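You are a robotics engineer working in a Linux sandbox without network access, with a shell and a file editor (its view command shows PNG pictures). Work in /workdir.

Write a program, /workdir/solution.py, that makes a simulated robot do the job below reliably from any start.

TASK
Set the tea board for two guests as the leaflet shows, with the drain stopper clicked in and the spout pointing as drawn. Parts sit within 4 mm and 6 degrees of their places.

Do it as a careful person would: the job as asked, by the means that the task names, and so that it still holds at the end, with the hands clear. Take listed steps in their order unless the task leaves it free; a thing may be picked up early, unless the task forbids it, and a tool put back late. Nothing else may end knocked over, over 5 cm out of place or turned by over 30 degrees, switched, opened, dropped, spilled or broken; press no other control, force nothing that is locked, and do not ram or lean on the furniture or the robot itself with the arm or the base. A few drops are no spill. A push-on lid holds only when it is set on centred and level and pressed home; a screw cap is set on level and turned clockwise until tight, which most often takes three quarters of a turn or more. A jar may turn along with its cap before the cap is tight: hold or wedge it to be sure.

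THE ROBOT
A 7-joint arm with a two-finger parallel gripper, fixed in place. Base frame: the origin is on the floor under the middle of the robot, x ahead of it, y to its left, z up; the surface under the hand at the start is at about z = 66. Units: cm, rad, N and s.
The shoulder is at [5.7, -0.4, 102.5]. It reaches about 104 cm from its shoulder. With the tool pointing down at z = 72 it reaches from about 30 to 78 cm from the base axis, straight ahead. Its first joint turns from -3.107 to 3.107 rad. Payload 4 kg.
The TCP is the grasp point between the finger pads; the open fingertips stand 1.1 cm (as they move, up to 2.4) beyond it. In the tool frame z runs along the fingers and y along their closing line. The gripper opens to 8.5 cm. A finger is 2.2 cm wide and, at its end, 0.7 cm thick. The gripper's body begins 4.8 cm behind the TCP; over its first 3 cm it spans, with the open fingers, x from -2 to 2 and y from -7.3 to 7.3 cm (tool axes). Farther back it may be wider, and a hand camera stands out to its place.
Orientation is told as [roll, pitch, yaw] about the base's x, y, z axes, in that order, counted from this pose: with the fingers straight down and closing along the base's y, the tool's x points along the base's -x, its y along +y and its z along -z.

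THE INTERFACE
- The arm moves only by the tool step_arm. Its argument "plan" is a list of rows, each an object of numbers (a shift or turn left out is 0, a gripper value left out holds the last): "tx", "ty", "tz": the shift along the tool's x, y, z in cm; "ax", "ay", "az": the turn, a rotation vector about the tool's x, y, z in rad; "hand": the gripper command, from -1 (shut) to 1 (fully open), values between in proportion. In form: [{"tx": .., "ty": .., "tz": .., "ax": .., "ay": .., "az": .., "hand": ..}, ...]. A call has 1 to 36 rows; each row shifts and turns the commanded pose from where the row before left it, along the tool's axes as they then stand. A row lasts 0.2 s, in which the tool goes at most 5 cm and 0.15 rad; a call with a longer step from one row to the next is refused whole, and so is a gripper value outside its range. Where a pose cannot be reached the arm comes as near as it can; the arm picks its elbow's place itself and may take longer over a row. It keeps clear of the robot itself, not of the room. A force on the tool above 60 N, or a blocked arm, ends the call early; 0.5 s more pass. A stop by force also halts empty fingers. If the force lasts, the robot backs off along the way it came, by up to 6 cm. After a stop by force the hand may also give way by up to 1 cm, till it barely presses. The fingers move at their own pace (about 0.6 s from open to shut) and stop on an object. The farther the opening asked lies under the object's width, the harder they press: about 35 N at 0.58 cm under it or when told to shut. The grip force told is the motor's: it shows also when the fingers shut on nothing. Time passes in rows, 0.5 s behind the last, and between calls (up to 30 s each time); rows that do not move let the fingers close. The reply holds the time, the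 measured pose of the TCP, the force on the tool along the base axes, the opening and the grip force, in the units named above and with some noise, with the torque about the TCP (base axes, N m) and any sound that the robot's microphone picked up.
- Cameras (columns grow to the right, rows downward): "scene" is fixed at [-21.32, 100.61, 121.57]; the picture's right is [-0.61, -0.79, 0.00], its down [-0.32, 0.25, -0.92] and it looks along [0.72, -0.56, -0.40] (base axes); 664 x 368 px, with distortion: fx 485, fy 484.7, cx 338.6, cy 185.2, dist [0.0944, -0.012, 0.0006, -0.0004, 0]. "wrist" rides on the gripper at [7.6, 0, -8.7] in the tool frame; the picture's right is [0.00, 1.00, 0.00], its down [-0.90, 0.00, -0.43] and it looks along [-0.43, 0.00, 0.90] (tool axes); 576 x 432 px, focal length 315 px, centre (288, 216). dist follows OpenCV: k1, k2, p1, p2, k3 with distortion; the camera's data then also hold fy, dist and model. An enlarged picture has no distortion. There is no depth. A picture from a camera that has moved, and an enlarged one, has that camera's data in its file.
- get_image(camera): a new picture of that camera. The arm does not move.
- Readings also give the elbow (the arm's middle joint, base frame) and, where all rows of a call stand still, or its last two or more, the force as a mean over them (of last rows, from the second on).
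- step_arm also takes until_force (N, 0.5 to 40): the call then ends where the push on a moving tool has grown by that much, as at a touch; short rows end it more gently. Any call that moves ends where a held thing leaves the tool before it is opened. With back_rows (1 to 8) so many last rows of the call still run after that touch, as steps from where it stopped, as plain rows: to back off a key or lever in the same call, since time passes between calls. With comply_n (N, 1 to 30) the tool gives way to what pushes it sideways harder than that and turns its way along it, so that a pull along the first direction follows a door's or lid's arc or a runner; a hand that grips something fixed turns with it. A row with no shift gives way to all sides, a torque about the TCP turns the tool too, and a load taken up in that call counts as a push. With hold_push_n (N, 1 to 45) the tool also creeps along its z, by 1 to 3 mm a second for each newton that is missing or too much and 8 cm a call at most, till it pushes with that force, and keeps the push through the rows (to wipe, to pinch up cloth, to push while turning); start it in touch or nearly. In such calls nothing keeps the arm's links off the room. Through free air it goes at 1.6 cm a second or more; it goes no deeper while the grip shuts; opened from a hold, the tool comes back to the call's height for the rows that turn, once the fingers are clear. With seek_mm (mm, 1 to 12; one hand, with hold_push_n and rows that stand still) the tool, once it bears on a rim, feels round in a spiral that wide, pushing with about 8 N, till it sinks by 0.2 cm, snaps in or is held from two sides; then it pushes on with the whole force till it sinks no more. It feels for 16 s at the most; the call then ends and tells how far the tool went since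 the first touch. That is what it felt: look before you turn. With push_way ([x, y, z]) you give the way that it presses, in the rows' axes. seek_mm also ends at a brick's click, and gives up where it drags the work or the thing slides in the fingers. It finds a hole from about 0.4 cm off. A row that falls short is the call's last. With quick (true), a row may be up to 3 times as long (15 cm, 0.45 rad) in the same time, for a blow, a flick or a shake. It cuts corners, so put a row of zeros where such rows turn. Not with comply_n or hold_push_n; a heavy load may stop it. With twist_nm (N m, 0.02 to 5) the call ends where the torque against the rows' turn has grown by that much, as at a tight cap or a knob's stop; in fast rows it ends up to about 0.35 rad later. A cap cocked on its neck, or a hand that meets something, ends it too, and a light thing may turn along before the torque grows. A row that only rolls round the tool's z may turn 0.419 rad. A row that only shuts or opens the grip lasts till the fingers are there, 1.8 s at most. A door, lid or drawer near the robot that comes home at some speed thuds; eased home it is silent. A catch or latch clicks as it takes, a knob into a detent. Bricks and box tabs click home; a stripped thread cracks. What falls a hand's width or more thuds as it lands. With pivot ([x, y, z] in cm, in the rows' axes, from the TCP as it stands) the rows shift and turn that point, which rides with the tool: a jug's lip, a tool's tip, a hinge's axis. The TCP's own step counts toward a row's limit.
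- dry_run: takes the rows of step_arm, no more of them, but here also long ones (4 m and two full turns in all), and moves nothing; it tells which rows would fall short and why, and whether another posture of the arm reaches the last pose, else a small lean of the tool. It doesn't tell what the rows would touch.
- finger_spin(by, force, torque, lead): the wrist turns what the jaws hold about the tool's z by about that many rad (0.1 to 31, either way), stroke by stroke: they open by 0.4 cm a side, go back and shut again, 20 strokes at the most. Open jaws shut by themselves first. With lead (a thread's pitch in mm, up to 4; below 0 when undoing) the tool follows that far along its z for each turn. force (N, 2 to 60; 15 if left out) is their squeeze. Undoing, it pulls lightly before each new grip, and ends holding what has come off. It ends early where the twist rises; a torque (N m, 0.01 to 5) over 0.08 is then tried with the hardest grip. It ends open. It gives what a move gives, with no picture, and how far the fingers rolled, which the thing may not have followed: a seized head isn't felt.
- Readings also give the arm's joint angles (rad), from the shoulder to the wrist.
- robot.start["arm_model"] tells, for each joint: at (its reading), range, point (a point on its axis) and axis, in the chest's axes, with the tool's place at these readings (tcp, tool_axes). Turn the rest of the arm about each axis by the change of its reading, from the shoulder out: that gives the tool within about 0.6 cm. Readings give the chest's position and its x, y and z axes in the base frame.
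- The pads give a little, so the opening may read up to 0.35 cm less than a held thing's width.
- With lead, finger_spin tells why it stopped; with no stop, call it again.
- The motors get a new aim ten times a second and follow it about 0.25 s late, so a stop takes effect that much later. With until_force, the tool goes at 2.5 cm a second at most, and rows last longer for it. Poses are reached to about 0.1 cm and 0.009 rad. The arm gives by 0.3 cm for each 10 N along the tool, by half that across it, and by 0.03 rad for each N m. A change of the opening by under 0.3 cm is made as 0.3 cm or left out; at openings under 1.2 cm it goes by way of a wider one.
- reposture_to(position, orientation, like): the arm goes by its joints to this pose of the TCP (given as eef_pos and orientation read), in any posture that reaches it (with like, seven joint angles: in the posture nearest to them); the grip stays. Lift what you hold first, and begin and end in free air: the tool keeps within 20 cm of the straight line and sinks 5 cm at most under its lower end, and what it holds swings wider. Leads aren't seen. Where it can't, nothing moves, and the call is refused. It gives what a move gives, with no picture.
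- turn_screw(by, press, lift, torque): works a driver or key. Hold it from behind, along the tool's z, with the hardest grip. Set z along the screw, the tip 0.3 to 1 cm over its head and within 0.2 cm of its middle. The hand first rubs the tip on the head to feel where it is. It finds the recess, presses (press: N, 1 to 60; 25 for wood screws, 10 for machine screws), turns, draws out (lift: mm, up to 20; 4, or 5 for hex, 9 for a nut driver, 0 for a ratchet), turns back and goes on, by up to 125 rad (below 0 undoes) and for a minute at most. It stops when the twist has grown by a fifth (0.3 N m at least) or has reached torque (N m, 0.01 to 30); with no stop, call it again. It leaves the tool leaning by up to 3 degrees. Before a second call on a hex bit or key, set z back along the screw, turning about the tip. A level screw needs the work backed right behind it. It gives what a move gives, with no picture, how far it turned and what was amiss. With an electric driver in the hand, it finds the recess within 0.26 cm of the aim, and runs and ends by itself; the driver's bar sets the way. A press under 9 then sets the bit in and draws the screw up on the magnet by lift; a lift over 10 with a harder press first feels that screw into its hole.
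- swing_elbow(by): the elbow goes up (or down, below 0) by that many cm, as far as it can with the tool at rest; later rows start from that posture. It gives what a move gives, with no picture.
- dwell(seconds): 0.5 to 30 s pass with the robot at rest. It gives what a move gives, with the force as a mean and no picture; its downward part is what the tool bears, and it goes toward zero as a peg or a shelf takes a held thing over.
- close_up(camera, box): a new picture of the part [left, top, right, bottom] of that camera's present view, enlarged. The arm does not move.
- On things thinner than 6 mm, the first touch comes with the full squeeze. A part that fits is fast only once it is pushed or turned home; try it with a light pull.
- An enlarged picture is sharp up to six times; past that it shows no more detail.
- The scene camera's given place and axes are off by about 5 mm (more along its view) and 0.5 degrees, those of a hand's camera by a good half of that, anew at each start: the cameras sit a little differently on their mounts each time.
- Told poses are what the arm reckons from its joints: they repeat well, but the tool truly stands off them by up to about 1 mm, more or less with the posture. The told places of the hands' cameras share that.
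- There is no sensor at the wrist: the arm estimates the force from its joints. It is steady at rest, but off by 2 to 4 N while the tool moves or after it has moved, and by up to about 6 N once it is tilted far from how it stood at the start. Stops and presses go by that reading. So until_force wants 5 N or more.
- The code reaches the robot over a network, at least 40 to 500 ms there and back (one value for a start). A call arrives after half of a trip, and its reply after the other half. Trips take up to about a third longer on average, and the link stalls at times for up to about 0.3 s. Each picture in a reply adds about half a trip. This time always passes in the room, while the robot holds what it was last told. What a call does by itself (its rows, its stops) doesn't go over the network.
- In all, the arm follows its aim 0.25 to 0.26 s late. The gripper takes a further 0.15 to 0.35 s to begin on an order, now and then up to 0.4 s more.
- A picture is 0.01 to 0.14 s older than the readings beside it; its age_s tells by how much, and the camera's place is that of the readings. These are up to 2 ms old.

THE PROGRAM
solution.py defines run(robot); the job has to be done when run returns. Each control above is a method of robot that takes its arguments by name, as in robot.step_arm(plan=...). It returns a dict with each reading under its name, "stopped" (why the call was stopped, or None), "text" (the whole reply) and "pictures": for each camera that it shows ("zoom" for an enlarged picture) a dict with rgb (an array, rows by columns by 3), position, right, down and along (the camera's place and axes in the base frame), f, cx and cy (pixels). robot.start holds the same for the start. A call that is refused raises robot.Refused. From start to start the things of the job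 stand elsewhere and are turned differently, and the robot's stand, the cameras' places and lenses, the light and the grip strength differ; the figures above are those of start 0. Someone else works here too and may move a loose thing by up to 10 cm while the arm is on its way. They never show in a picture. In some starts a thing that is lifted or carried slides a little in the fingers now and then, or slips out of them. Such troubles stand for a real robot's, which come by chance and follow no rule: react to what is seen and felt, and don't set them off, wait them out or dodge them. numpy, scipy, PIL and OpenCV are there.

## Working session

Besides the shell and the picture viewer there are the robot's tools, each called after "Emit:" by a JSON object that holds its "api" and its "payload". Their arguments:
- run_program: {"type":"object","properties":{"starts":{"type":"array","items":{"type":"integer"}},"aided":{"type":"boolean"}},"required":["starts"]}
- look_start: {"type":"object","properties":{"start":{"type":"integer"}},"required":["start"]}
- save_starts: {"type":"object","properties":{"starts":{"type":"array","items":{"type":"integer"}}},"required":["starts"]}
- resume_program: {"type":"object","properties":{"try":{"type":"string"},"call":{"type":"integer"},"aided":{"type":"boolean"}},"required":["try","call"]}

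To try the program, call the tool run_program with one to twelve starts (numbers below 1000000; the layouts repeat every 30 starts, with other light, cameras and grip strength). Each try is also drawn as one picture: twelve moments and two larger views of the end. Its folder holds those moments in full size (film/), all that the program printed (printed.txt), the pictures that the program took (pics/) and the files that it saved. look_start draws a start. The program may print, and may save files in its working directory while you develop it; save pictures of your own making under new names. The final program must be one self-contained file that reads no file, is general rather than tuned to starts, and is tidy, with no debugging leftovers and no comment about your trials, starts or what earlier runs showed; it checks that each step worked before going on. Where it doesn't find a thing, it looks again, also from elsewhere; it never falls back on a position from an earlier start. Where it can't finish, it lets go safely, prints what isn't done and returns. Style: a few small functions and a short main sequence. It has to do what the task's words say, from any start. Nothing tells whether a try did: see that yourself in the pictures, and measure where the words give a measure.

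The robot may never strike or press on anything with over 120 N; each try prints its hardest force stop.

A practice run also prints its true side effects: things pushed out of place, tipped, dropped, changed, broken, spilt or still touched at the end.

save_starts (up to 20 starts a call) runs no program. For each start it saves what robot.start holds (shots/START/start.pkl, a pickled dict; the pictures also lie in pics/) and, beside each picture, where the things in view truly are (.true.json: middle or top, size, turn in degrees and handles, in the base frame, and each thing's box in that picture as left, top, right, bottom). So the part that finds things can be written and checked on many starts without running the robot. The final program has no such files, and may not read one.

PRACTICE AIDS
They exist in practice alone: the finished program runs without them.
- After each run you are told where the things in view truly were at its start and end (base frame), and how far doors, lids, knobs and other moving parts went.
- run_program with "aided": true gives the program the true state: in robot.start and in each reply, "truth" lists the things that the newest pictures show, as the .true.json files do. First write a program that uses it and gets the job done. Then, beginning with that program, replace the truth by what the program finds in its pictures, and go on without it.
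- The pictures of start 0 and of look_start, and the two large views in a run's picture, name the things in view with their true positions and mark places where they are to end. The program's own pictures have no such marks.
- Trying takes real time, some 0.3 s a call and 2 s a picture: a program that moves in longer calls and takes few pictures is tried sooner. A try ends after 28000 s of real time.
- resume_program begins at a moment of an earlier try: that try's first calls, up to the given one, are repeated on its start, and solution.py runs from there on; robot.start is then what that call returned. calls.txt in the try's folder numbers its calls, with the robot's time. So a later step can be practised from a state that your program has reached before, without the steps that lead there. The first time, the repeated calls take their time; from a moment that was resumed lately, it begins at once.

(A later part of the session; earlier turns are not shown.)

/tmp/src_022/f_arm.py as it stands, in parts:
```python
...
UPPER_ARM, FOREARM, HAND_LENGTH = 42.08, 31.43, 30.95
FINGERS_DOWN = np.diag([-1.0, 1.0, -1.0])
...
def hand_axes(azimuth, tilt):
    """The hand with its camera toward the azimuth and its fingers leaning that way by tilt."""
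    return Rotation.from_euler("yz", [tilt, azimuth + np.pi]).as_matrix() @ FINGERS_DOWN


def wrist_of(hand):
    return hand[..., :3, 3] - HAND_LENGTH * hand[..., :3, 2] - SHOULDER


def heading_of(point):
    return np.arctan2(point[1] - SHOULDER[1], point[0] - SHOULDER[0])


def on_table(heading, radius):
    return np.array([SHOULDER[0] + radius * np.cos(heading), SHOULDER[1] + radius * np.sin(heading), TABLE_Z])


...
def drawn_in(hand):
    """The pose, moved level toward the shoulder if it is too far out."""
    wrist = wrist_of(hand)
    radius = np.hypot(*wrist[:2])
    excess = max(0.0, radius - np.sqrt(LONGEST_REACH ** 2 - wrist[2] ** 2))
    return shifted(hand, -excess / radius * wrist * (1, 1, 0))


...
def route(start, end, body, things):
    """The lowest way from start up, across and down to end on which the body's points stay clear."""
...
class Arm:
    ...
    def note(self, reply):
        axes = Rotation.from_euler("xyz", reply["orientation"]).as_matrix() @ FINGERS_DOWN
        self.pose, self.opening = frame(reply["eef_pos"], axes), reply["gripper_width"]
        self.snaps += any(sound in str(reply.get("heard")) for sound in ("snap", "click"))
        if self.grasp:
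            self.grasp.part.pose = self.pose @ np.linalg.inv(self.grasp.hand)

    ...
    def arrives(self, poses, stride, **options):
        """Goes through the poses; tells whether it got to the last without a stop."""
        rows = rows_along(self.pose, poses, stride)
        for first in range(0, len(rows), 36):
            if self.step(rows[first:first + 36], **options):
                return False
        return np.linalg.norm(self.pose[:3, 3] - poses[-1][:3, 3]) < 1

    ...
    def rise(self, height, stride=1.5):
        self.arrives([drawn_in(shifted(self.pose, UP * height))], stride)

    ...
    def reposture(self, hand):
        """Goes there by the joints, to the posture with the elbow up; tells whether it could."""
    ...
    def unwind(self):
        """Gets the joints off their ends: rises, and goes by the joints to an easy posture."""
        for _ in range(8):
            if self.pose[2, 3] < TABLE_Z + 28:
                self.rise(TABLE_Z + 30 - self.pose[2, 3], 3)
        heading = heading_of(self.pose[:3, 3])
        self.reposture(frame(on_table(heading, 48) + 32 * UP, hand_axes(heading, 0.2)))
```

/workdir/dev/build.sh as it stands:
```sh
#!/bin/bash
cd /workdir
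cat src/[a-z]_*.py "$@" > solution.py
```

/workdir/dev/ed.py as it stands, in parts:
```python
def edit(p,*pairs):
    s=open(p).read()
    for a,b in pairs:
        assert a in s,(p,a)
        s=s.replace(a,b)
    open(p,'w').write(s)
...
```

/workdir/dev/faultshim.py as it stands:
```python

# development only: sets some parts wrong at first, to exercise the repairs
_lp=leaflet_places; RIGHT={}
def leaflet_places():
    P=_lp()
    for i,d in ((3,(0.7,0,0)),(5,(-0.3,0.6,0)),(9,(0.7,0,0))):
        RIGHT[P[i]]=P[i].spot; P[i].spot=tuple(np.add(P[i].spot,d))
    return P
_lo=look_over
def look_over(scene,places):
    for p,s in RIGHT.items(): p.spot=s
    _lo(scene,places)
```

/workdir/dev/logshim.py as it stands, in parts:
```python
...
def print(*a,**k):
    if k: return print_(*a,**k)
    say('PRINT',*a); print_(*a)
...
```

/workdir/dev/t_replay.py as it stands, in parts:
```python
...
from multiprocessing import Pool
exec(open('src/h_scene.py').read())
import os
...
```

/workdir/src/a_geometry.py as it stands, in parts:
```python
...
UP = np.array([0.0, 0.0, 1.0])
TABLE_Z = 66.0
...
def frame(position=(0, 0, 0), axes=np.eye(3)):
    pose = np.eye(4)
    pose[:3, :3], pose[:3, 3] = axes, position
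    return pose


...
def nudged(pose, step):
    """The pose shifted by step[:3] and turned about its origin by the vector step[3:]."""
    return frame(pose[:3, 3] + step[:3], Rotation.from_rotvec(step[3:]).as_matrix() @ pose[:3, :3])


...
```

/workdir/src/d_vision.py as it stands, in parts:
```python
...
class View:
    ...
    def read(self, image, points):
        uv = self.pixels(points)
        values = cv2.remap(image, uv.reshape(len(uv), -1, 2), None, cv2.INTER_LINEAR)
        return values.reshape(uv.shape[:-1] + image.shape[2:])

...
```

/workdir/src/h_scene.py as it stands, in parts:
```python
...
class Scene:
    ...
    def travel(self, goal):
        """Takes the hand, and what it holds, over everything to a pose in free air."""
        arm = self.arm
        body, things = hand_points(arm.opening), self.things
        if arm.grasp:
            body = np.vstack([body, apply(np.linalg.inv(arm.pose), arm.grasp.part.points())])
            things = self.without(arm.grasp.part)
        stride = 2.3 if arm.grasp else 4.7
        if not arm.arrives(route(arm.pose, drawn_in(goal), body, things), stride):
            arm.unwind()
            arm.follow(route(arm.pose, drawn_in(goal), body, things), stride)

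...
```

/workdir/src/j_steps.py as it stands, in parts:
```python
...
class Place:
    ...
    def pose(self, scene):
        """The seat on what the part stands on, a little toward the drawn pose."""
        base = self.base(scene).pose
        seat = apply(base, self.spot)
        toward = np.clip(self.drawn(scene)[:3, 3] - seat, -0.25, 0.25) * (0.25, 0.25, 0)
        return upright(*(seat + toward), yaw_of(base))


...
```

```bash
cd /workdir && grep -n "" runs/025_start62/dev.txt | sed -n '/sits tortoise/,/#33[0-9] /p' | cut -c1-260 | tail -n 62; echo; grep -n "TIPPED tall" -A4 runs/025_start64/dev.txt | cut -c1-220 | head -8
```

```text
97: 400 #222 PRINT the sieve was tipped
98: 402 #223 SEARCH sieve [46.49 -3.76 69.73]
99: 408 #230     sighted sieve [(0.83, 45.1, -4.0, 66.0, 0, 'L0'), (0.63, 45.1, -3.8, 66.0, -163, 'L50'), (0.55, 45.3, -3.9, 66.0, 18, 'L50')]
100: 418 #236 FOUND [45.12 -4.03 66.  ] lean 0 err [-0.08 -0.03  0.  ] yaw -0.0 true tilt 0
101: 423 #238     approach sieve ok ['0.87/1.0', '0.87/1.0'] moved [0.02 0.02 0.  ] err [-0.06 -0.01  0.  ] yaw -0.0 true tilt 0
102: 423 #238 pick sieve [45.14 -4.01 66.  ] grip 0.0 tilt -0.15 cost 1.5 gap 1.8 lean 0 -> 0
103: 426 #241     pick_up sieve ok ['0.84/1.0', '0.84/1.0'] moved [-0.05  0.    0.01] err [-0.11 -0.    0.01] yaw -0.0 true tilt 0
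104: 438 #246     held sieve ok ['0.77/0.8', '0.79/0.8', '0.78/0.8'] moved [ 0.05  0.05 -0.02] lean 0.1 err [-0.01  0.02  0.06] yaw 0.0 true tilt 0 w 5.68
105: 438 #246     line_up pitcher ok ['0.74/0.6', '0.74/0.6'] moved [-0.04  0.03 -0.  ] err [0.02 0.02 0.01] yaw -0.0 true tilt 0
106: 443 #249     touch True [ 0.04 -0.02  0.  ] [ 0.15  1.29 -1.11  0.84 -2.16 -1.56  2.6 ]
107: 448 #254     sits_right board ok ['0.96/0.5', '0.96/0.5'] moved [-0.01  0.02  0.01] err [0.   0.05 0.02] yaw -0.1 true tilt 0
108: 448 #254     sits_right sieve ok ['0.86/0.9', '0.87/0.9'] moved [ 0.05 -0.    0.  ] err [-0.    0.03  0.02] yaw -0.0 true tilt 0
109: 448 #254     sits sieve True 0.21
110: 451 #256     approach coaster ok ['0.95/1.0', '0.95/1.0'] moved [-0.04 -0.06  0.01] err [ 0.01 -0.    0.02] yaw -0.4 true tilt 0
111: 451 #256 pick coaster [73.91  6.7  66.02] grip 0.0 tilt 0.00 cost 4.9 gap 1.8 lean 0 -> 0
112: 453 #259     pick_up coaster ok ['0.93/1.0', '0.93/1.0'] moved [0.01 0.02 0.  ] err [0.01 0.02 0.02] yaw -0.4 true tilt 0
113: 464 #263 SHORT ['out of reach, approached as far as the arm can: row 24 (row 24: joint 7 at its end (1 is at the shoulder); short by 1.2 cm and 0.052 rad)'] [0.134, 1.515, -1.874, 1.086, -1.482, -1.866, 3.058]
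114: 465 #264 SHORT ['out of reach, approached as far as the arm can: row 1 (row 1: joint 7 at its end (1 is at the shoulder); short by 1.7 cm and 0.0 rad)'] [0.122, 1.454, -1.796, 1.075, -1.573, -1.822, 3.063]
115: 466 #265 SHORT ['out of reach, approached as far as the arm can: row 1 (row 1: joint 7 at its end (1 is at the shoulder); short by 1.5 cm and 0.0 rad)'] [0.127, 1.443, -1.813, 1.065, -1.573, -1.845, 3.058]
116: 466 #266 SHORT ['out of reach, approached as far as the arm can: row 1 (row 1: joint 7 at its end (1 is at the shoulder); short by 1.2 cm and 0.0 rad)'] [0.134, 1.422, -1.813, 1.04, -1.585, -1.862, 3.061]
117: 467 #267 SHORT ['out of reach, approached as far as the arm can: row 1 (row 1: joint 7 at its end (1 is at the shoulder); short by 1.7 cm and 0.0 rad)'] [0.138, 1.417, -1.843, 1.028, -1.574, -1.888, 3.061]
118: 468 #268 SHORT ['out of reach, approached as far as the arm can: row 1 (row 1: joint 7 at its end (1 is at the shoulder); short by 1.3 cm and 0.017 rad)'] [0.14, 1.398, -1.845, 1.014, -1.585, -1.899, 3.061]
119: 469 #269 SHORT ['out of reach, approached as far as the arm can: row 2 (row 2: joint 6, 7 at its end (1 is at the shoulder); short by 2.1 cm and 0.0 rad)'] [0.185, 1.456, -2.065, 1.0, -1.401, -2.051, 3.06]
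120: 470 #270 SHORT ['out of reach, approached as far as the arm can: row 2 (row 2: joint 6, 7 at its end (1 is at the shoulder); short by 2.1 cm and 0.0 rad)'] [0.183, 1.41, -2.042, 0.979, -1.445, -2.049, 3.063]
121: 472 #272 SHORT ['out of reach, approached as far as the arm can: row 1 (row 1: joint 6, 7 at its end (1 is at the shoulder); short by 0.8 cm and 0.035 rad)'] [0.187, 1.375, -2.016, 0.967, -1.487, -2.044, 3.063]
122: 472 #272 PRINT the hand did not get where it was sent
123: 473 #273 SHORT ['out of reach, approached as far as the arm can: row 3 (row 3: joint 6, 7 at its end (1 is at the shoulder); short by 0.9 cm and 0.0 rad)'] [0.183, 1.333, -1.984, 0.958, -1.531, -2.033, 3.06]
124: 479 #275     held coaster ok ['0.86/0.9', '0.87/0.9', '0.87/0.9'] moved [-0.04 -0.01  0.03] lean 0.2 err [-0.07  0.04  0.01] yaw -0.3 true tilt 0 w 5.4
125: 486 #279 put aside coaster [73.  0. 66.] tilt 0.00 [-0.34  1.55 -1.53  0.84 -1.61 -1.55  2.65]
126: 489 #282     approach coaster ok ['0.93/1.0', '0.93/1.0'] moved [0.13 0.04 0.  ] err [0.03 0.04 0.  ] yaw 0.3 true tilt 0
127: 489 #282 pick coaster [73.13  0.04 66.  ] grip 0.0 tilt 0.00 cost 4.9 gap 1.8 lean 0 -> 0
128: 492 #285     pick_up coaster ok ['0.92/1.0', '0.92/1.0'] moved [-0.02 -0.06  0.01] err [ 0.01 -0.02  0.01] yaw 0.3 true tilt 0
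129: 503 #289 SHORT ['out of reach, approached as far as the arm can: row 25 (row 25: joint 7 at its end (1 is at the shoulder); short by 1.0 cm and 0.052 rad)'] [0.07, 1.429, -1.703, 1.105, -1.635, -1.752, 3.06]
130: 504 #290 SHORT ['out of reach, approached as far as the arm can: row 1 (row 1: joint 7 at its end (1 is at the shoulder); short by 0.9 cm and 0.0 rad)'] [0.084, 1.443, -1.805, 1.087, -1.573, -1.836, 3.063]
131: 504 #291 SHORT ['out of reach, approached as far as the arm can: row 1 (row 1: joint 7 at its end (1 is at the shoulder); short by 1.3 cm and 0.0 rad)'] [0.084, 1.424, -1.808, 1.075, -1.587, -1.848, 3.061]
132: 505 #292 SHORT ['out of reach, approached as far as the arm can: row 1 (row 1: joint 7 at its end (1 is at the shoulder); short by 1.8 cm and 0.0 rad)'] [0.091, 1.422, -1.84, 1.063, -1.569, -1.878, 3.058]
133: 506 #293 SHORT ['out of reach, approached as far as the arm can: row 1 (row 1: joint 7 at its end (1 is at the shoulder); short by 1.6 cm and 0.0 rad)'] [0.091, 1.407, -1.843, 1.052, -1.58, -1.887, 3.056]
134: 507 #294 SHORT ['out of reach, approached as far as the arm can: row 1 (row 1: joint 7 at its end (1 is at the shoulder); short by 1.2 cm and 0.017 rad)'] [0.091, 1.391, -1.848, 1.037, -1.595, -1.897, 3.056]
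135: 508 #295 SHORT ['out of reach, approached as far as the arm can: row 2 (row 2: joint 6, 7 at its end (1 is at the shoulder); short by 2.8 cm and 0.017 rad)'] [0.136, 1.424, -2.039, 1.007, -1.44, -2.04, 3.058]
136: 509 #296 SHORT ['out of reach, approached as far as the arm can: row 1 (row 1: joint 6, 7 at its end (1 is at the shoulder); short by 1.0 cm and 0.0 rad)'] [0.145, 1.389, -2.039, 0.976, -1.457, -2.056, 3.07]
137: 510 #297 SHORT ['out of reach, approached as far as the arm can: row 2 (row 2: joint 7 at its end (1 is at the shoulder); short by 1.8 cm and 0.052 rad)'] [0.12, 1.365, -1.911, 1.025, -1.573, -1.962, 3.058]
138: 510 #297 PRINT the hand did not get where it was sent
139: 512 #298 SHORT ['out of reach, approached as far as the arm can: row 4 (row 4: joint 6, 7 at its end (1 is at the shoulder); short by 0.9 cm and 0.0 rad)'] [0.15, 1.377, -2.035, 0.998, -1.482, -2.054, 3.061]
140: 518 #300     held coaster ok ['0.85/0.9', '0.85/0.9', '0.85/0.9'] moved [-0.    0.01  0.05] lean 0.2 err [-0.03 -0.02  0.01] yaw 0.0 true tilt 0 w 5.4
141: 525 #304 put aside coaster [73.  0. 66.] tilt -0.00 [-0.33  1.58 -1.61  0.83 -1.54 -1.59  2.65]
142: 528 #307     approach coaster ok ['0.93/1.0', '0.93/1.0'] moved [ 0.04 -0.02  0.  ] err [-0.06 -0.02  0.  ] yaw 0.1 true tilt 0
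143: 528 #307 pick coaster [73.04 -0.02 66.  ] grip 0.0 tilt 0.00 cost 4.9 gap 1.8 lean 0 -> 0
144: 530 #310     pick_up coaster ok ['0.90/1.0', '0.90/1.0'] moved [-0.04  0.    0.01] err [-0.1  -0.01  0.02] yaw 0.1 true tilt 0
145: 541 #314 SHORT ['out of reach, approached as far as the arm can: row 25 (row 25: joint 7 at its end (1 is at the shoulder); short by 0.4 cm and 0.017 rad)'] [0.096, 1.501, -1.85, 1.114, -1.504, -1.854, 3.06]
146: 542 #315 SHORT ['out of reach, approached as far as the arm can: row 1 (row 1: joint 7 at its end (1 is at the shoulder); short by 1.7 cm and 0.0 rad)'] [0.086, 1.452, -1.794, 1.107, -1.573, -1.824, 3.061]
147: 543 #316 SHORT ['out of reach, approached as far as the arm can: row 1 (row 1: joint 7 at its end (1 is at the shoulder); short by 1.5 cm and 0.0 rad)'] [0.091, 1.443, -1.815, 1.096, -1.569, -1.848, 3.058]
148: 544 #317 SHORT ['out of reach, approached as far as the arm can: row 1 (row 1: joint 7 at its end (1 is at the shoulder); short by 1.2 cm and 0.0 rad)'] [0.093, 1.424, -1.819, 1.08, -1.581, -1.861, 3.058]
149: 544 #318 SHORT ['out of reach, approached as far as the arm can: row 1 (row 1: joint 7 at its end (1 is at the shoulder); short by 1.8 cm and 0.0 rad)'] [0.098, 1.419, -1.843, 1.068, -1.573, -1.885, 3.054]
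150: 545 #319 SHORT ['out of reach, approached as far as the arm can: row 2 (row 2: joint 7 at its end (1 is at the shoulder); short by 2.5 cm and 0.0 rad)'] [0.115, 1.403, -1.904, 1.038, -1.545, -1.944, 3.063]
151: 546 #320 SHORT ['out of reach, approached as far as the arm can: row 1 (row 1: joint 6, 7 at its end (1 is at the shoulder); short by 1.4 cm and 0.017 rad)'] [0.145, 1.452, -2.061, 1.031, -1.412, -2.051, 3.06]
152: 547 #321 SHORT ['out of reach, approached as far as the arm can: row 2 (row 2: joint 6, 7 at its end (1 is at the shoulder); short by 1.0 cm and 0.0 rad)'] [0.145, 1.379, -2.011, 0.984, -1.489, -2.04, 3.065]
153: 548 #322 SHORT ['out of reach, approached as far as the arm can: row 2 (row 2: joint 6, 7 at its end (1 is at the shoulder); short by 0.9 cm and 0.035 rad)'] [0.162, 1.443, -2.056, 1.051, -1.433, -2.051, 3.06]
154: 548 #322 PRINT the hand did not get where it was sent
155: 550 #323 SHORT ['out of reach, approached as far as the arm can: row 4 (row 4: joint 6, 7 at its end (1 is at the shoulder); short by 0.9 cm and 0.0 rad)'] [0.162, 1.389, -2.037, 1.016, -1.48, -2.053, 3.068]
156: 556 #325     held coaster ok ['0.87/0.9', '0.87/0.9', '0.87/0.9'] moved [ 0.03  0.01 -0.01] lean 0.4 err [-0.04  0.05  0.04] yaw -0.5 true tilt 0 w 5.4
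157: 563 #329 put aside coaster [73.  0. 66.] tilt -0.01 [-0.33  1.58 -1.62  0.83 -1.53 -1.6   2.64]
158: 566 #332     approach coaster ok ['0.93/1.0', '0.93/1.0'] moved [0.08 0.   0.01] err [-0.02  0.    0.01] yaw 0.1 true tilt 0

173: 700 #401 TIPPED tall cup lean 29 h 3.8
174- 704 #403 PRINT the tall cup was tipped
175- 706 #404 SEARCH tall cup [38.34 40.72 69.82]
176- 713 #411     sighted tall cup [(0.8, 41.7, 43.9, 66.0, -40, 'L88'), (0.61, 41.7, 44.0, 66.0, 140, 'L88'), (0.55, 41.8, 44.0, 68.2, -40, 'L88')]
177- 726 #417 FOUND [41.67 43.89 66.  ] lean 88 err [ 0.17 -0.11  0.1 ] yaw -0.1 true tilt 89
--
181: 744 #426 TIPPED tall cup lean 38 h 4.2
182- 747 #428 PRINT the tall cup was tipped
```

```bash
cd /workdir && sed -n '268,274p' runs/025_start62/calls.txt | cut -c1-400; grep -n reposture runs/025_start62/calls.txt | cut -c1-300; grep -E "touch|put aside|pick " runs/025_start62/dev.txt | head -30 | cut -c1-200; cat dev/windshim.py
```

```text
268 468.5 s step_arm
269 469.6 s step_arm
270 470.6 s step_arm
271 471.5 s step_arm
272 472.4 s step_arm
273 473.5 s step_arm
274 479.4 s step_arm
2:2 8.6 s reposture_to
  83 #32 pick stopper [62.21 -0.22 66.  ] grip 0.0 tilt -0.15 cost 1.4 gap 1.8 lean 0 -> 0
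 124 #57 pick stopper [62.23  1.01 66.  ] grip 0.0 tilt -0.30 cost 1.8 gap 1.8 lean 0 -> 0
 143 #68     touch True [-0.    0.01  0.1 ] [ 0.4   1.25 -0.15  0.81  0.16  1.39  0.  ]
 168 #82 pick grate [ 74.56 -14.75  66.01] grip 0.0 tilt 0.15 cost 2.5 gap 1.8 lean 0 -> 0
 193 #92     touch True [-0.1  -0.01 -0.02] [ 0.68  0.99 -0.04  1.29  0.13  0.72 -0.46]
 202 #99 pick grate [54.4  61.35 66.01] grip 0.0 tilt 0.30 cost 2.9 gap 1.8 lean 0 -> 0
 226 #109     touch True [-0.09 -0.08 -0.06] [ 0.67  0.83  0.18  1.79  0.11  0.27 -0.68]
 234 #116 pick teapot [50.93  8.24 66.01] grip 0.0 tilt 0.00 cost 0.5 gap 1.8 lean 0 -> 0
 253 #127     touch True [-0.01  0.07  0.09] [ 0.56  1.19 -0.17  0.81  0.17  1.16  0.01]
 263 #134 pick tortoise [ 54.79 -13.58  66.01] grip 0.0 tilt 0.00 cost 2.7 gap 1.8 lean 0 -> 0
 282 #145     touch True [-0.04  0.06  0.01] [ 0.36  0.98 -0.    1.31 -0.    0.84 -0.35]
 290 #152 pick pitcher [55.19 -3.74 66.01] grip 0.0 tilt 0.00 cost 0.5 gap 1.8 lean 0 -> 0
 327 #177 pick pitcher [53.58 -2.61 66.  ] grip 0.0 tilt 0.00 cost 0.5 gap 1.8 lean 0 -> 0
 346 #188     touch True [0.03 0.   0.02] [ 0.4   1.01 -0.14  1.14  0.13  1.   -0.02]
 354 #195 pick lid [42.06  4.1  66.  ] grip 0.0 tilt -0.15 cost 2.3 gap 1.8 lean 0 -> 0
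 373 #206     touch True [ 0.03 -0.01 -0.  ] [ 0.61  1.13  0.17  0.76 -0.31  1.29 -1.32]
 383 #213 pick sieve [45.67 -4.7  66.  ] grip 0.0 tilt -0.15 cost 1.5 gap 1.8 lean 0 -> 0
 423 #238 pick sieve [45.14 -4.01 66.  ] grip 0.0 tilt -0.15 cost 1.5 gap 1.8 lean 0 -> 0
 443 #249     touch True [ 0.04 -0.02  0.  ] [ 0.15  1.29 -1.11  0.84 -2.16 -1.56  2.6 ]
 451 #256 pick coaster [73.91  6.7  66.02] grip 0.0 tilt 0.00 cost 4.9 gap 1.8 lean 0 -> 0
 486 #279 put aside coaster [73.  0. 66.] tilt 0.00 [-0.34  1.55 -1.53  0.84 -1.61 -1.55  2.65]
 489 #282 pick coaster [73.13  0.04 66.  ] grip 0.0 tilt 0.00 cost 4.9 gap 1.8 lean 0 -> 0
 525 #304 put aside coaster [73.  0. 66.] tilt -0.00 [-0.33  1.58 -1.61  0.83 -1.54 -1.59  2.65]
 528 #307 pick coaster [73.04 -0.02 66.  ] grip 0.0 tilt 0.00 cost 4.9 gap 1.8 lean 0 -> 0
 563 #329 put aside coaster [73.  0. 66.] tilt -0.01 [-0.33  1.58 -1.62  0.83 -1.53 -1.6   2.64]
 566 #332 pick coaster [73.08  0.   66.01] grip 0.0 tilt 0.00 cost 4.9 gap 1.8 lean 0 -> 0
 601 #354 put aside coaster [73.  0. 66.] tilt 0.00 [-0.33  1.59 -1.63  0.83 -1.52 -1.6   2.65]
 604 #357 pick coaster [73.01  0.08 66.01] grip 0.0 tilt 0.00 cost 4.9 gap 1.8 lean 0 -> 0
 639 #380 put aside coaster [73.  0. 66.] tilt 0.00 [-0.33  1.57 -1.57  0.83 -1.57 -1.57  2.65]
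 642 #383 pick coaster [73.07  0.03 66.  ] grip 0.0 tilt 0.00 cost 4.9 gap 1.8 lean 0 -> 0


# ---- test only: overwind the wrist once while a part is held
_lu=line_up; WOUND=[]
def line_up(scene,place,period):
    t=_lu(scene,place,period)
    if place.kind in ('lid','stopper') and place.kind not in WOUND:
        WOUND.append(place.kind); arm=scene.arm; s=1 if place.kind=='lid' else -1
        arm.rise(8)
        for _ in range(7):
            p=arm.grasp.part.pose
            if not arm.arrives([p@upright(0,0,0,s*0.9)@arm.grasp.hand],2): break
        say('WOUND',STATE['joints']); raise Trouble('wound up')
    return t
```

```bash
cd /workdir && python - <<'EOF'
import glob,re,numpy as np
np.set_printoptions(precision=2,suppress=True,linewidth=200)
for r in sorted(glob.glob('runs/02[0-5]_*')):
    try: t=open(r+'/dev.txt').read()
    except: continue
    J=np.array([[float(x) for x in re.findall(r'\[([^\[]*)\]$',l)[0].split()] for l in t.split('\n') if '  touch' in l or 'put aside' in l] or [[0]*7])
    print(r,len(J),'j3',J[:,2].min(),J[:,2].max(),'j5',J[:,4].min(),J[:,4].max(),'j6',J[:,5].min(),'j7',J[:,6].min(),J[:,6].max(),'flipped',(J[:,5]<0).sum(),'short',t.count('SHORT'))
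EOF
```

```text
runs/020_start30 14 j3 -0.41 0.58 j5 0.06 0.57 j6 0.65 j7 -1.47 1.05 flipped 0 short 0
runs/020_start31 6 j3 -0.77 -0.01 j5 0.01 0.36 j6 0.65 j7 -0.51 1.21 flipped 0 short 21
runs/020_start32 14 j3 -0.39 0.18 j5 -0.01 0.48 j6 0.28 j7 -0.66 1.22 flipped 0 short 0
runs/020_start33 14 j3 -0.56 -0.02 j5 0.13 0.45 j6 0.25 j7 -0.58 0.62 flipped 0 short 0
runs/020_start34 14 j3 -1.01 0.04 j5 0.04 0.78 j6 0.16 j7 -0.68 1.83 flipped 0 short 0
runs/020_start35 14 j3 -0.29 0.02 j5 -0.02 0.38 j6 0.45 j7 -0.26 0.83 flipped 0 short 0
runs/020_start36 14 j3 -0.9 0.39 j5 -0.06 0.84 j6 -0.49 j7 -0.8 0.56 flipped 1 short 0
runs/020_start37 15 j3 -0.47 0.09 j5 -0.23 0.44 j6 -0.61 j7 -1.16 0.63 flipped 1 short 0
runs/020_start38 14 j3 -0.24 0.41 j5 0.0 0.39 j6 0.32 j7 -0.95 0.73 flipped 0 short 0
runs/020_start39 14 j3 -0.5 0.2 j5 -0.64 0.45 j6 0.29 j7 -1.75 1.39 flipped 0 short 0
runs/021_start31 15 j3 -0.72 0.86 j5 -0.87 0.3 j6 0.63 j7 -1.81 1.48 flipped 0 short 18
runs/022_start40 14 j3 -0.59 0.01 j5 -0.02 0.49 j6 0.22 j7 -0.51 1.11 flipped 0 short 0
runs/022_start41 14 j3 -0.58 0.04 j5 -0.04 0.53 j6 0.23 j7 -0.66 1.2 flipped 0 short 0
runs/022_start42 16 j3 -0.73 0.44 j5 -0.1 0.56 j6 0.4 j7 -1.3 1.1 flipped 0 short 0
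runs/022_start43 14 j3 -0.67 0.14 j5 -0.27 0.33 j6 0.48 j7 -0.98 0.96 flipped 0 short 0
runs/022_start44 15 j3 -1.01 0.58 j5 0.02 0.89 j6 0.31 j7 -1.08 0.63 flipped 0 short 0
runs/022_start45 1 j3 0 0 j5 0 0 j6 0 j7 0 0 flipped 0 short 0
runs/022_start46 15 j3 -0.68 -0.08 j5 0.09 0.9 j6 0.34 j7 -0.15 2.05 flipped 0 short 0
runs/022_start47 15 j3 -0.47 0.57 j5 -0.11 0.43 j6 0.27 j7 -1.45 0.93 flipped 0 short 0
runs/022_start48 14 j3 -0.4 0.01 j5 0.01 0.36 j6 -0.06 j7 -0.48 0.72 flipped 1 short 0
runs/022_start49 5 j3 -0.72 -0.11 j5 0.12 0.83 j6 0.62 j7 -0.93 0.95 flipped 0 short 0
runs/023_start62 1 j3 0 0 j5 0 0 j6 0 j7 0 0 flipped 0 short 1
runs/023_start63 1 j3 0 0 j5 0 0 j6 0 j7 0 0 flipped 0 short 1
runs/023_start65 1 j3 0 0 j5 0 0 j6 0 j7 0 0 flipped 0 short 2
runs/023_start68 1 j3 0 0 j5 0 0 j6 0 j7 0 0 flipped 0 short 0
runs/024_start60 5 j3 -0.23 0.76 j5 -0.18 0.18 j6 0.66 j7 -1.28 0.33 flipped 0 short 0
runs/024_start61 17 j3 -0.66 1.09 j5 -0.63 0.21 j6 0.12 j7 -1.81 1.32 flipped 0 short 0
runs/024_start64 1 j3 -0.12 -0.12 j5 0.13 0.13 j6 0.6 j7 0.01 0.01 flipped 0 short 0
runs/025_start62 15 j3 -1.64 0.18 j5 -2.16 0.17 j6 -1.61 j7 -1.32 2.65 flipped 8 short 72
runs/025_start64 16 j3 -0.94 0.98 j5 -0.36 0.7 j6 0.19 j7 -1.75 1.86 flipped 0 short 0
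runs/025_start67 17 j3 -0.57 0.88 j5 -0.21 0.56 j6 -0.59 j7 -1.9 0.63 flipped 1 short 0
```

```bash
cd /workdir && cat > dev/exp_flip.py <<'EOF'

def run(robot):
    arm=Arm(robot); J=lambda: np.round(robot.dwell(seconds=0.5)['joint angles'],2)
    print('start',arm.pose[:3,3].round(1),J())
    arm.rise(TABLE_Z+30-arm.pose[2,3],3); print('risen',arm.pose[:3,3].round(1),J())
    heading=heading_of(arm.pose[:3,3])
    for r,h,t in ((48,32,.2),(60,36,.6),(68,42,.9),(74,46,1.1),(78,52,1.3),(80,60,1.5)):
        hand=frame(on_table(heading,r)+h*UP,hand_axes(heading,t)); wrist=wrist_of(hand)
        try:
            rep=robot.reposture_to(position=hand[:3,3].tolist(),orientation=Rotation.from_matrix(hand[:3,:3]@FINGERS_DOWN).as_euler("xyz").tolist(),like=[float(np.arctan2(wrist[1],wrist[0])),0.5,0,1.4,0,1.0,0])
            print(r,h,t,'ok',rep['joint angles'],rep['text'][:300]); break
        except robot.Refused as e: print(r,h,t,'refused',e)
EOF
dev/build.sh dev/exp_flip.py
```

```text
(no output)
```

Emit:
{"api": "resume_program", "payload": {"try": "runs/025_start62", "call": 255}}

```text
start 62: the program ran to its end; ended at 465 s after 4 calls; force stops 0; side effects: none; picture: runs/026_start62/film.png
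truly, at the start (base frame, cm): draining tea board middle [55.5, 32.0, 68.7], turned -90.0 degrees; bamboo grate middle [54.5, 61.3, 67.4], turned -53.0 degrees; twin coaster middle [59.8, 8.3, 66.6], turned -93.0 degrees; tall aroma cup middle [40.7, 21.4, 68.6], turned -55.0 degrees; wide tasting cup middle [39.6, 28.5, 67.5], turned 160.0 degrees; bamboo grate middle [74.6, -14.8, 67.4], turned -94.0 degrees; twin coaster middle [73.9, 6.7, 66.6], turned -178.0 degrees; tall aroma cup middle [39.3, 37.5, 68.6], turned 78.0 degrees; wide tasting cup middle [38.9, 13.7, 67.5], turned 132.0 degrees; clay teapot middle [50.9, 8.3, 68.5], turned -82.0 degrees; clay teapot lid middle [42.1, 4.1, 67.4], turned -123.0 degrees; sharing pitcher middle [55.2, -3.8, 69.3], turned -84.0 degrees; leaf sieve middle [45.7, -4.7, 67.3], turned -165.0 degrees; clay tortoise middle [54.2, -13.5, 67.3], turned -92.0 degrees; drain stopper middle [62.1, -0.2, 66.9], turned 84.0 degrees
truly, at the end (base frame, cm): draining tea board middle [55.5, 32.0, 68.7], turned -90.0 degrees; bamboo grate middle [55.4, 24.7, 71.9], turned -90.0 degrees; twin coaster middle [59.8, 8.3, 66.6], turned -93.0 degrees; tall aroma cup middle [40.7, 21.4, 68.6], turned -55.0 degrees; wide tasting cup middle [39.6, 28.5, 67.5], turned 160.0 degrees; bamboo grate middle [55.5, 39.4, 71.9], turned -90.0 degrees; twin coaster middle [73.9, 6.7, 66.6], turned -178.0 degrees; tall aroma cup middle [39.3, 37.5, 68.6], turned 78.0 degrees; wide tasting cup middle [38.9, 13.7, 67.5], turned 132.0 degrees; clay teapot middle [60.7, 39.6, 74.0], turned -90.0 degrees; clay teapot lid middle [60.7, 39.5, 77.2], turned 177.0 degrees; sharing pitcher middle [61.0, 28.0, 74.8], turned -54.0 degrees; leaf sieve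 middle [61.1, 28.0, 77.8], turned -130.0 degrees; clay tortoise middle [60.4, 20.7, 72.7], turned -90.0 degrees
start [74.1  6.9 79.4] [-0.16  1.33 -1.09  0.71 -2.09 -1.46  2.7 ]
risen [73.9  6.9 96. ] [-0.03  1.18 -1.12  0.34 -2.11 -1.8   2.88]
48 32 0.2 ok [-0.105, 0.347, -0.272, 1.693, 0.124, 0.915, -0.11] clock: 464.7
eef_pos: [53.72, 4.81, 97.99]
orientation: [-0.002, 0.201, -3.044]
force: [-1.5, -2.5, -2.3]
ft_torque: [0.44, -0.16, 0.04]
gripper_width: 8.48
finger_force: 0.1
joint angles: [-0.105, 0.347, -0.272, 1.693, 0.124, 0.915, -0.11]
elbow: [20.02, -2.0, 142.1]
chest position: [0.0, 0.01, 102
```

Emit:
{"api": "resume_program", "payload": {"try": "runs/025_start62", "call": 271}}

```text
start 62: the program ran to its end; ended at 475 s after 9 calls; force stops 0; side effects: gf coaster1 is still touched; picture: runs/027_start62/film.png
truly, at the start (base frame, cm): draining tea board middle [55.5, 32.0, 68.7], turned -90.0 degrees; bamboo grate middle [54.5, 61.3, 67.4], turned -53.0 degrees; twin coaster middle [59.8, 8.3, 66.6], turned -93.0 degrees; tall aroma cup middle [40.7, 21.4, 68.6], turned -55.0 degrees; wide tasting cup middle [39.6, 28.5, 67.5], turned 160.0 degrees; bamboo grate middle [74.6, -14.8, 67.4], turned -94.0 degrees; twin coaster middle [73.9, 6.7, 66.6], turned -178.0 degrees; tall aroma cup middle [39.3, 37.5, 68.6], turned 78.0 degrees; wide tasting cup middle [38.9, 13.7, 67.5], turned 132.0 degrees; clay teapot middle [50.9, 8.3, 68.5], turned -82.0 degrees; clay teapot lid middle [42.1, 4.1, 67.4], turned -123.0 degrees; sharing pitcher middle [55.2, -3.8, 69.3], turned -84.0 degrees; leaf sieve middle [45.7, -4.7, 67.3], turned -165.0 degrees; clay tortoise middle [54.2, -13.5, 67.3], turned -92.0 degrees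; drain stopper middle [62.1, -0.2, 66.9], turned 84.0 degrees
truly, at the end (base frame, cm): draining tea board middle [55.5, 32.0, 68.7], turned -90.0 degrees; bamboo grate middle [55.4, 24.7, 71.9], turned -90.0 degrees; twin coaster middle [59.8, 8.3, 66.6], turned -93.0 degrees; tall aroma cup middle [40.7, 21.4, 68.6], turned -55.0 degrees; wide tasting cup middle [39.6, 28.5, 67.5], turned 160.0 degrees; bamboo grate middle [55.5, 39.4, 71.9], turned -90.0 degrees; twin coaster middle [57.6, 31.6, 94.3], turned -118.0 degrees; tall aroma cup middle [39.3, 37.5, 68.6], turned 78.0 degrees; wide tasting cup middle [38.9, 13.7, 67.5], turned 132.0 degrees; clay teapot middle [60.7, 39.6, 74.0], turned -90.0 degrees; clay teapot lid middle [60.7, 39.5, 77.2], turned 177.0 degrees; sharing pitcher middle [61.0, 28.0, 74.8], turned -54.0 degrees; leaf sieve middle [61.1, 28.0, 77.8], turned -130.0 degrees; clay tortoise middle [60.4, 20.7, 72.7], turned -90.0 degrees; leaflet middle [87.4, 41.8, 79.3], turned -82.0 degrees
start [57.6 31.5 96. ] [ 0.19  1.36 -2.02  0.95 -1.48 -2.05  3.06]
risen [57.6 31.6 96. ] [ 0.19  1.36 -2.02  0.95 -1.48 -2.05  3.06]
48 32 0.2 refused it found no way there; nothing moved
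60 36 0.6 refused it found no way there; nothing moved
68 42 0.9 refused it found no way there; nothing moved
74 46 1.1 refused it found no way there; nothing moved
78 52 1.3 refused it found no way there; nothing moved
80 60 1.5 refused it found no way there; nothing moved
```

```bash
cd /workdir && python - <<'EOF'
import sys; sys.path.insert(0,'dev')
from ed import *
edit('src/f_arm.py',
("""        self.reposture(frame(on_table(heading, 48) + 32 * UP, hand_axes(heading, 0.2)))
""","""        easy = frame(on_table(heading, 48) + 32 * UP, hand_axes(heading, 0.2))
        if not self.reposture(easy) and not self.grasp:
            self.straighten()
            self.reposture(easy)

    def straighten(self):
        \"\"\"Swings the hand into line with the forearm.\"\"\"
        wrist = self.pose @ frame(-HAND_LENGTH * UP)
        turn = Rotation.align_vectors([wrist[:3, 3] - self.elbow], [wrist[:3, 2]])[0].as_rotvec()
        steps = np.outer(np.linspace(0.1, 1, 10), np.r_[0, 0, 0, turn])
        self.arrives([nudged(wrist, step) @ frame(HAND_LENGTH * UP) for step in steps], 4)
"""),
("""reply["gripper_width"]
""","""reply["gripper_width"]
        self.elbow, self.bent_back = reply["elbow"], reply["joint angles"][5] < -0.85
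"""))
edit('src/h_scene.py',
("        if not arm.arrives(route(arm.pose, drawn_in(goal), body, things), stride):\n",
 "        if not arm.arrives(route(arm.pose, drawn_in(goal), body, things), stride) or (arm.bent_back and not arm.grasp):\n"))
EOF
cat > dev/exp_flip.py <<'EOF'

def run(robot):
    arm=Arm(robot); J=lambda: np.round(robot.dwell(seconds=0.5)['joint angles'],2)
    print('start',arm.pose[:3,3].round(1),J(),arm.elbow)
    s=arm.straighten
    def st(): s(); print('straight',arm.pose[:3,3].round(1),J(),arm.elbow)
    arm.straighten=st
    arm.unwind(); print('end',arm.pose[:3,3].round(1),J())
EOF
dev/build.sh dev/exp_flip.py
```

```text
(no output)
```

Emit:
{"api": "resume_program", "payload": {"try": "runs/025_start62", "call": 271}}

```text
start 62: the program ran to its end; ended at 476 s after 6 calls; force stops 0; side effects: gf coaster1 is still touched; picture: runs/028_start62/film.png
truly, at the start (base frame, cm): draining tea board middle [55.5, 32.0, 68.7], turned -90.0 degrees; bamboo grate middle [54.5, 61.3, 67.4], turned -53.0 degrees; twin coaster middle [59.8, 8.3, 66.6], turned -93.0 degrees; tall aroma cup middle [40.7, 21.4, 68.6], turned -55.0 degrees; wide tasting cup middle [39.6, 28.5, 67.5], turned 160.0 degrees; bamboo grate middle [74.6, -14.8, 67.4], turned -94.0 degrees; twin coaster middle [73.9, 6.7, 66.6], turned -178.0 degrees; tall aroma cup middle [39.3, 37.5, 68.6], turned 78.0 degrees; wide tasting cup middle [38.9, 13.7, 67.5], turned 132.0 degrees; clay teapot middle [50.9, 8.3, 68.5], turned -82.0 degrees; clay teapot lid middle [42.1, 4.1, 67.4], turned -123.0 degrees; sharing pitcher middle [55.2, -3.8, 69.3], turned -84.0 degrees; leaf sieve middle [45.7, -4.7, 67.3], turned -165.0 degrees; clay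 tortoise middle [54.2, -13.5, 67.3], turned -92.0 degrees; drain stopper middle [62.1, -0.2, 66.9], turned 84.0 degrees
truly, at the end (base frame, cm): draining tea board middle [55.5, 32.0, 68.7], turned -90.0 degrees; bamboo grate middle [55.4, 24.7, 71.9], turned -90.0 degrees; twin coaster middle [59.8, 8.3, 66.6], turned -93.0 degrees; tall aroma cup middle [40.7, 21.4, 68.6], turned -55.0 degrees; wide tasting cup middle [39.6, 28.5, 67.5], turned 160.0 degrees; bamboo grate middle [55.5, 39.4, 71.9], turned -90.0 degrees; twin coaster middle [57.6, 31.6, 94.3], turned -118.0 degrees; tall aroma cup middle [39.3, 37.5, 68.6], turned 78.0 degrees; wide tasting cup middle [38.9, 13.7, 67.5], turned 132.0 degrees; clay teapot middle [60.7, 39.6, 74.0], turned -90.0 degrees; clay teapot lid middle [60.7, 39.5, 77.2], turned 177.0 degrees; sharing pitcher middle [61.0, 28.0, 74.8], turned -54.0 degrees; leaf sieve middle [61.1, 28.0, 77.8], turned -130.0 degrees; clay tortoise middle [60.4, 20.7, 72.7], turned -90.0 degrees; leaflet middle [87.4, 41.8, 79.3], turned -82.0 degrees
start [57.6 31.5 96. ] [ 0.19  1.36 -2.02  0.95 -1.48 -2.05  3.06] [46.61, 6.19, 111.71]
straight [57.6 31.6 95.9] [ 0.19  1.36 -2.02  0.95 -1.48 -2.05  3.06] [46.61, 6.19, 111.71]
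end [57.6 31.6 95.9] [ 0.19  1.36 -2.02  0.95 -1.48 -2.05  3.06]
```

```bash
cd /workdir && cat runs/028_start62/calls.txt | tail -8; cat > dev/exp_flip.py <<'EOF'

def run(robot):
    arm=Arm(robot); J=lambda: np.round(robot.dwell(seconds=0.5)['joint angles'],2)
    note=arm.note
    def n(r): note(r); print(r['eef_pos'],r['joint angles'],r['stopped'],[l for l in r['text'].split('\n') if 'short' in l or 'row' in l])
    arm.note=n
    arm.straighten()
    try: n(robot.swing_elbow(by=15))
    except Exception as e: print(e)
    arm.straighten()
    arm.unwind(); print('end',arm.pose[:3,3].round(1),J())
EOF
dev/build.sh dev/exp_flip.py
```

```text
268 468.5 s step_arm
269 469.6 s step_arm
270 470.6 s step_arm
271 471.5 s step_arm
272 472.6 s dwell
273 473.4 s step_arm
274 474.5 s dwell
275 475.6 s dwell
```

Emit:
{"api": "resume_program", "payload": {"try": "runs/025_start62", "call": 271}}

```text
start 62: the program ran to its end; ended at 492 s after 7 calls; force stops 0; side effects: gf coaster1 is still touched; picture: runs/029_start62/film.png
truly, at the start (base frame, cm): draining tea board middle [55.5, 32.0, 68.7], turned -90.0 degrees; bamboo grate middle [54.5, 61.3, 67.4], turned -53.0 degrees; twin coaster middle [59.8, 8.3, 66.6], turned -93.0 degrees; tall aroma cup middle [40.7, 21.4, 68.6], turned -55.0 degrees; wide tasting cup middle [39.6, 28.5, 67.5], turned 160.0 degrees; bamboo grate middle [74.6, -14.8, 67.4], turned -94.0 degrees; twin coaster middle [73.9, 6.7, 66.6], turned -178.0 degrees; tall aroma cup middle [39.3, 37.5, 68.6], turned 78.0 degrees; wide tasting cup middle [38.9, 13.7, 67.5], turned 132.0 degrees; clay teapot middle [50.9, 8.3, 68.5], turned -82.0 degrees; clay teapot lid middle [42.1, 4.1, 67.4], turned -123.0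 degrees; sharing pitcher middle [55.2, -3.8, 69.3], turned -84.0 degrees; leaf sieve middle [45.7, -4.7, 67.3], turned -165.0 degrees; clay tortoise middle [54.2, -13.5, 67.3], turned -92.0 degrees; drain stopper middle [62.1, -0.2, 66.9], turned 84.0 degrees
truly, at the end (base frame, cm): draining tea board middle [55.5, 32.0, 68.7], turned -90.0 degrees; bamboo grate middle [55.4, 24.7, 71.9], turned -90.0 degrees; twin coaster middle [59.8, 8.3, 66.6], turned -93.0 degrees; tall aroma cup middle [40.7, 21.4, 68.6], turned -55.0 degrees; wide tasting cup middle [39.6, 28.5, 67.5], turned 160.0 degrees; bamboo grate middle [55.5, 39.4, 71.9], turned -90.0 degrees; twin coaster middle [41.8, 32.5, 96.3], turned -138.0 degrees; tall aroma cup middle [39.3, 37.5, 68.6], turned 78.0 degrees; wide tasting cup middle [38.9, 13.7, 67.5], turned 132.0 degrees; clay teapot middle [60.7, 39.6, 74.0], turned -90.0 degrees; clay teapot lid middle [60.7, 39.5, 77.2], turned 177.0 degrees; sharing pitcher middle [61.0, 28.0, 74.8], turned -54.0 degrees; leaf sieve middle [61.1, 28.0, 77.8], turned -130.0 degrees; clay tortoise middle [60.4, 20.7, 72.7], turned -90.0 degrees
[57.61, 31.55, 95.92] [0.187, 1.363, -2.021, 0.948, -1.485, -2.053, 3.063] None ['out of reach, approached as far as the arm can: row 1 (row 1: joint 6, 7 at its end (1 is at the shoulder); short by 3.3 cm and 0.105 rad)']
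[57.62, 31.54, 95.93] [0.168, 1.326, -1.927, 0.948, -1.576, -1.995, 3.063] None ['out of reach, approached as far as the arm can: row 1']
[68.85, 56.96, 140.33] [0.204, 1.395, -2.101, 0.951, -1.389, -0.084, 3.054] None []
[68.35, 55.55, 143.13] [0.216, 1.408, -2.142, 0.949, -1.347, -0.003, 3.053] None []
[41.52, 32.18, 97.99] [0.56, 0.344, -0.237, 1.695, 0.113, 0.915, -0.099] None []
end [41.5 32.2 98. ] [ 0.56  0.34 -0.24  1.7   0.11  0.92 -0.1 ]
```

```bash
cd /workdir && dev/build.sh dev/logshim.py dev/faultshim.py
```

```text
(no output)
```

Emit:
{"api": "run_program", "payload": {"starts": [70,73], "aided": true}}

```text
start 70: the program ran to its end; ended at 913 s after 600 calls; force stops 0; side effects: none; picture: runs/030_start70/film.png
truly, at the start (base frame, cm): draining tea board middle [50.5, 37.0, 68.7], turned -90.0 degrees; bamboo grate middle [51.9, 68.9, 67.4], turned 69.0 degrees; twin coaster middle [55.5, 12.5, 66.6], turned -90.0 degrees; tall aroma cup middle [31.9, 49.7, 68.6], turned -174.0 degrees; wide tasting cup middle [34.2, 35.5, 67.5], turned -89.0 degrees; bamboo grate middle [70.3, -9.1, 67.4], turned -95.0 degrees; twin coaster middle [64.2, 8.5, 66.6], turned 110.0 degrees; tall aroma cup middle [35.5, 42.4, 68.6], turned -77.0 degrees; wide tasting cup middle [34.4, 24.0, 67.5], turned -89.0 degrees; clay teapot middle [47.2, 12.0, 68.5], turned -87.0 degrees; clay teapot lid middle [38.6, 10.5, 67.4], turned 153.0 degrees; sharing pitcher middle [53.2, 1.2, 69.3], turned -72.0 degrees; leaf sieve middle [45.1, 0.4, 67.3], turned -91.0 degrees; clay tortoise middle [49.1, -8.3, 67.3], turned 45.0 degrees; drain stopper middle [34.7, 18.0, 66.9], turned 151.0 degrees
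truly, at the end (base frame, cm): draining tea board middle [50.5, 37.0, 68.7], turned -90.0 degrees; bamboo grate middle [50.4, 29.6, 71.9], turned 90.0 degrees; twin coaster middle [44.9, 29.7, 72.1], turned 90.0 degrees; tall aroma cup middle [44.9, 47.1, 75.0], turned -164.0 degrees; wide tasting cup middle [45.0, 41.7, 73.9], turned -68.0 degrees; bamboo grate middle [50.4, 44.4, 71.9], turned -90.0 degrees; twin coaster middle [45.0, 44.4, 72.1], turned -89.0 degrees; tall aroma cup middle [45.0, 32.5, 75.0], turned 24.0 degrees; wide tasting cup middle [44.9, 27.0, 73.9], turned -100.0 degrees; clay teapot middle [55.7, 44.6, 74.0], turned -91.0 degrees; clay teapot lid middle [55.7, 44.7, 77.2], turned -96.0 degrees; sharing pitcher middle [56.0, 33.0, 74.8], turned -43.0 degrees; leaf sieve middle [56.1, 33.0, 77.8], turned -50.0 degrees; clay tortoise middle [55.4, 25.7, 72.7], turned -90.0 degrees; leaflet middle [76.8, 39.7, 79.3], turned -95.0 degrees
the lid is not where it was
the wide cup does not sit right
the teapot has left its place
the lid has left its place
the sieve has left its place
the wide cup has left its place
the tall cup has left its place
worst 14 sieve 0.81 stopper 0.05 coaster 1.00 stopper 0.00
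worst 14 lid 0.20 stopper 0.05 teapot 1.00 stopper 0.00

start 73: the program ran to its end; ended at 1002 s after 555 calls; force stops 0; side effects: none; picture: runs/030_start73/film.png
truly, at the start (base frame, cm): draining tea board middle [60.5, 32.0, 68.7], turned -90.0 degrees; bamboo grate middle [57.8, 68.9, 67.4], turned 50.0 degrees; twin coaster middle [65.4, 6.8, 66.6], turned -87.0 degrees; tall aroma cup middle [46.4, 49.1, 68.6], turned -96.0 degrees; wide tasting cup middle [43.2, 32.7, 67.5], turned -97.0 degrees; bamboo grate middle [80.4, -14.7, 67.4], turned -96.0 degrees; twin coaster middle [74.2, 4.8, 66.6], turned -87.0 degrees; tall aroma cup middle [42.0, 40.4, 68.6], turned -96.0 degrees; wide tasting cup middle [45.1, 25.3, 67.5], turned -106.0 degrees; clay teapot middle [56.6, 8.0, 68.5], turned -104.0 degrees; clay teapot lid middle [62.5, -3.3, 67.4], turned -11.0 degrees; sharing pitcher middle [82.7, 1.8, 69.3], turned -63.0 degrees; leaf sieve middle [43.4, 14.1, 67.3], turned -93.0 degrees; clay tortoise middle [63.3, -12.1, 67.3], turned -44.0 degrees; drain stopper middle [51.4, -5.8, 66.9], turned 124.0 degrees
truly, at the end (base frame, cm): draining tea board middle [60.5, 32.0, 68.7], turned -90.0 degrees; bamboo grate middle [60.4, 24.6, 71.9], turned 90.0 degrees; twin coaster middle [55.0, 39.3, 72.1], turned -91.0 degrees; tall aroma cup middle [54.9, 27.4, 75.0], turned 2.0 degrees; wide tasting cup middle [55.0, 36.7, 73.9], turned -107.0 degrees; bamboo grate middle [60.4, 39.4, 71.9], turned -90.0 degrees; twin coaster middle [55.0, 24.7, 72.1], turned -90.0 degrees; tall aroma cup middle [55.0, 42.0, 75.0], turned -76.0 degrees; wide tasting cup middle [55.0, 22.0, 73.9], turned -135.0 degrees; clay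 teapot middle [65.7, 39.5, 74.0], turned -91.0 degrees; clay teapot lid middle [65.8, 39.5, 77.2], turned 17.0 degrees; sharing pitcher middle [66.1, 28.1, 74.8], turned -42.0 degrees; leaf sieve middle [66.1, 28.1, 77.8], turned -102.0 degrees; clay tortoise middle [65.5, 20.8, 72.7], turned -91.0 degrees; drain stopper middle [63.5, 24.5, 69.1], turned 154.0 degrees; leaflet middle [89.7, 43.5, 79.3], turned -76.0 degrees
the teapot has left its place
the lid has left its place
the sieve has left its place
the wide cup has left its place
the tall cup has left its place
worst 14 lid 0.71 stopper 0.05 tortoise 1.00 stopper 0.00
worst 14 tortoise 0.17 stopper 0.05 teapot 1.00 stopper 0.00
```

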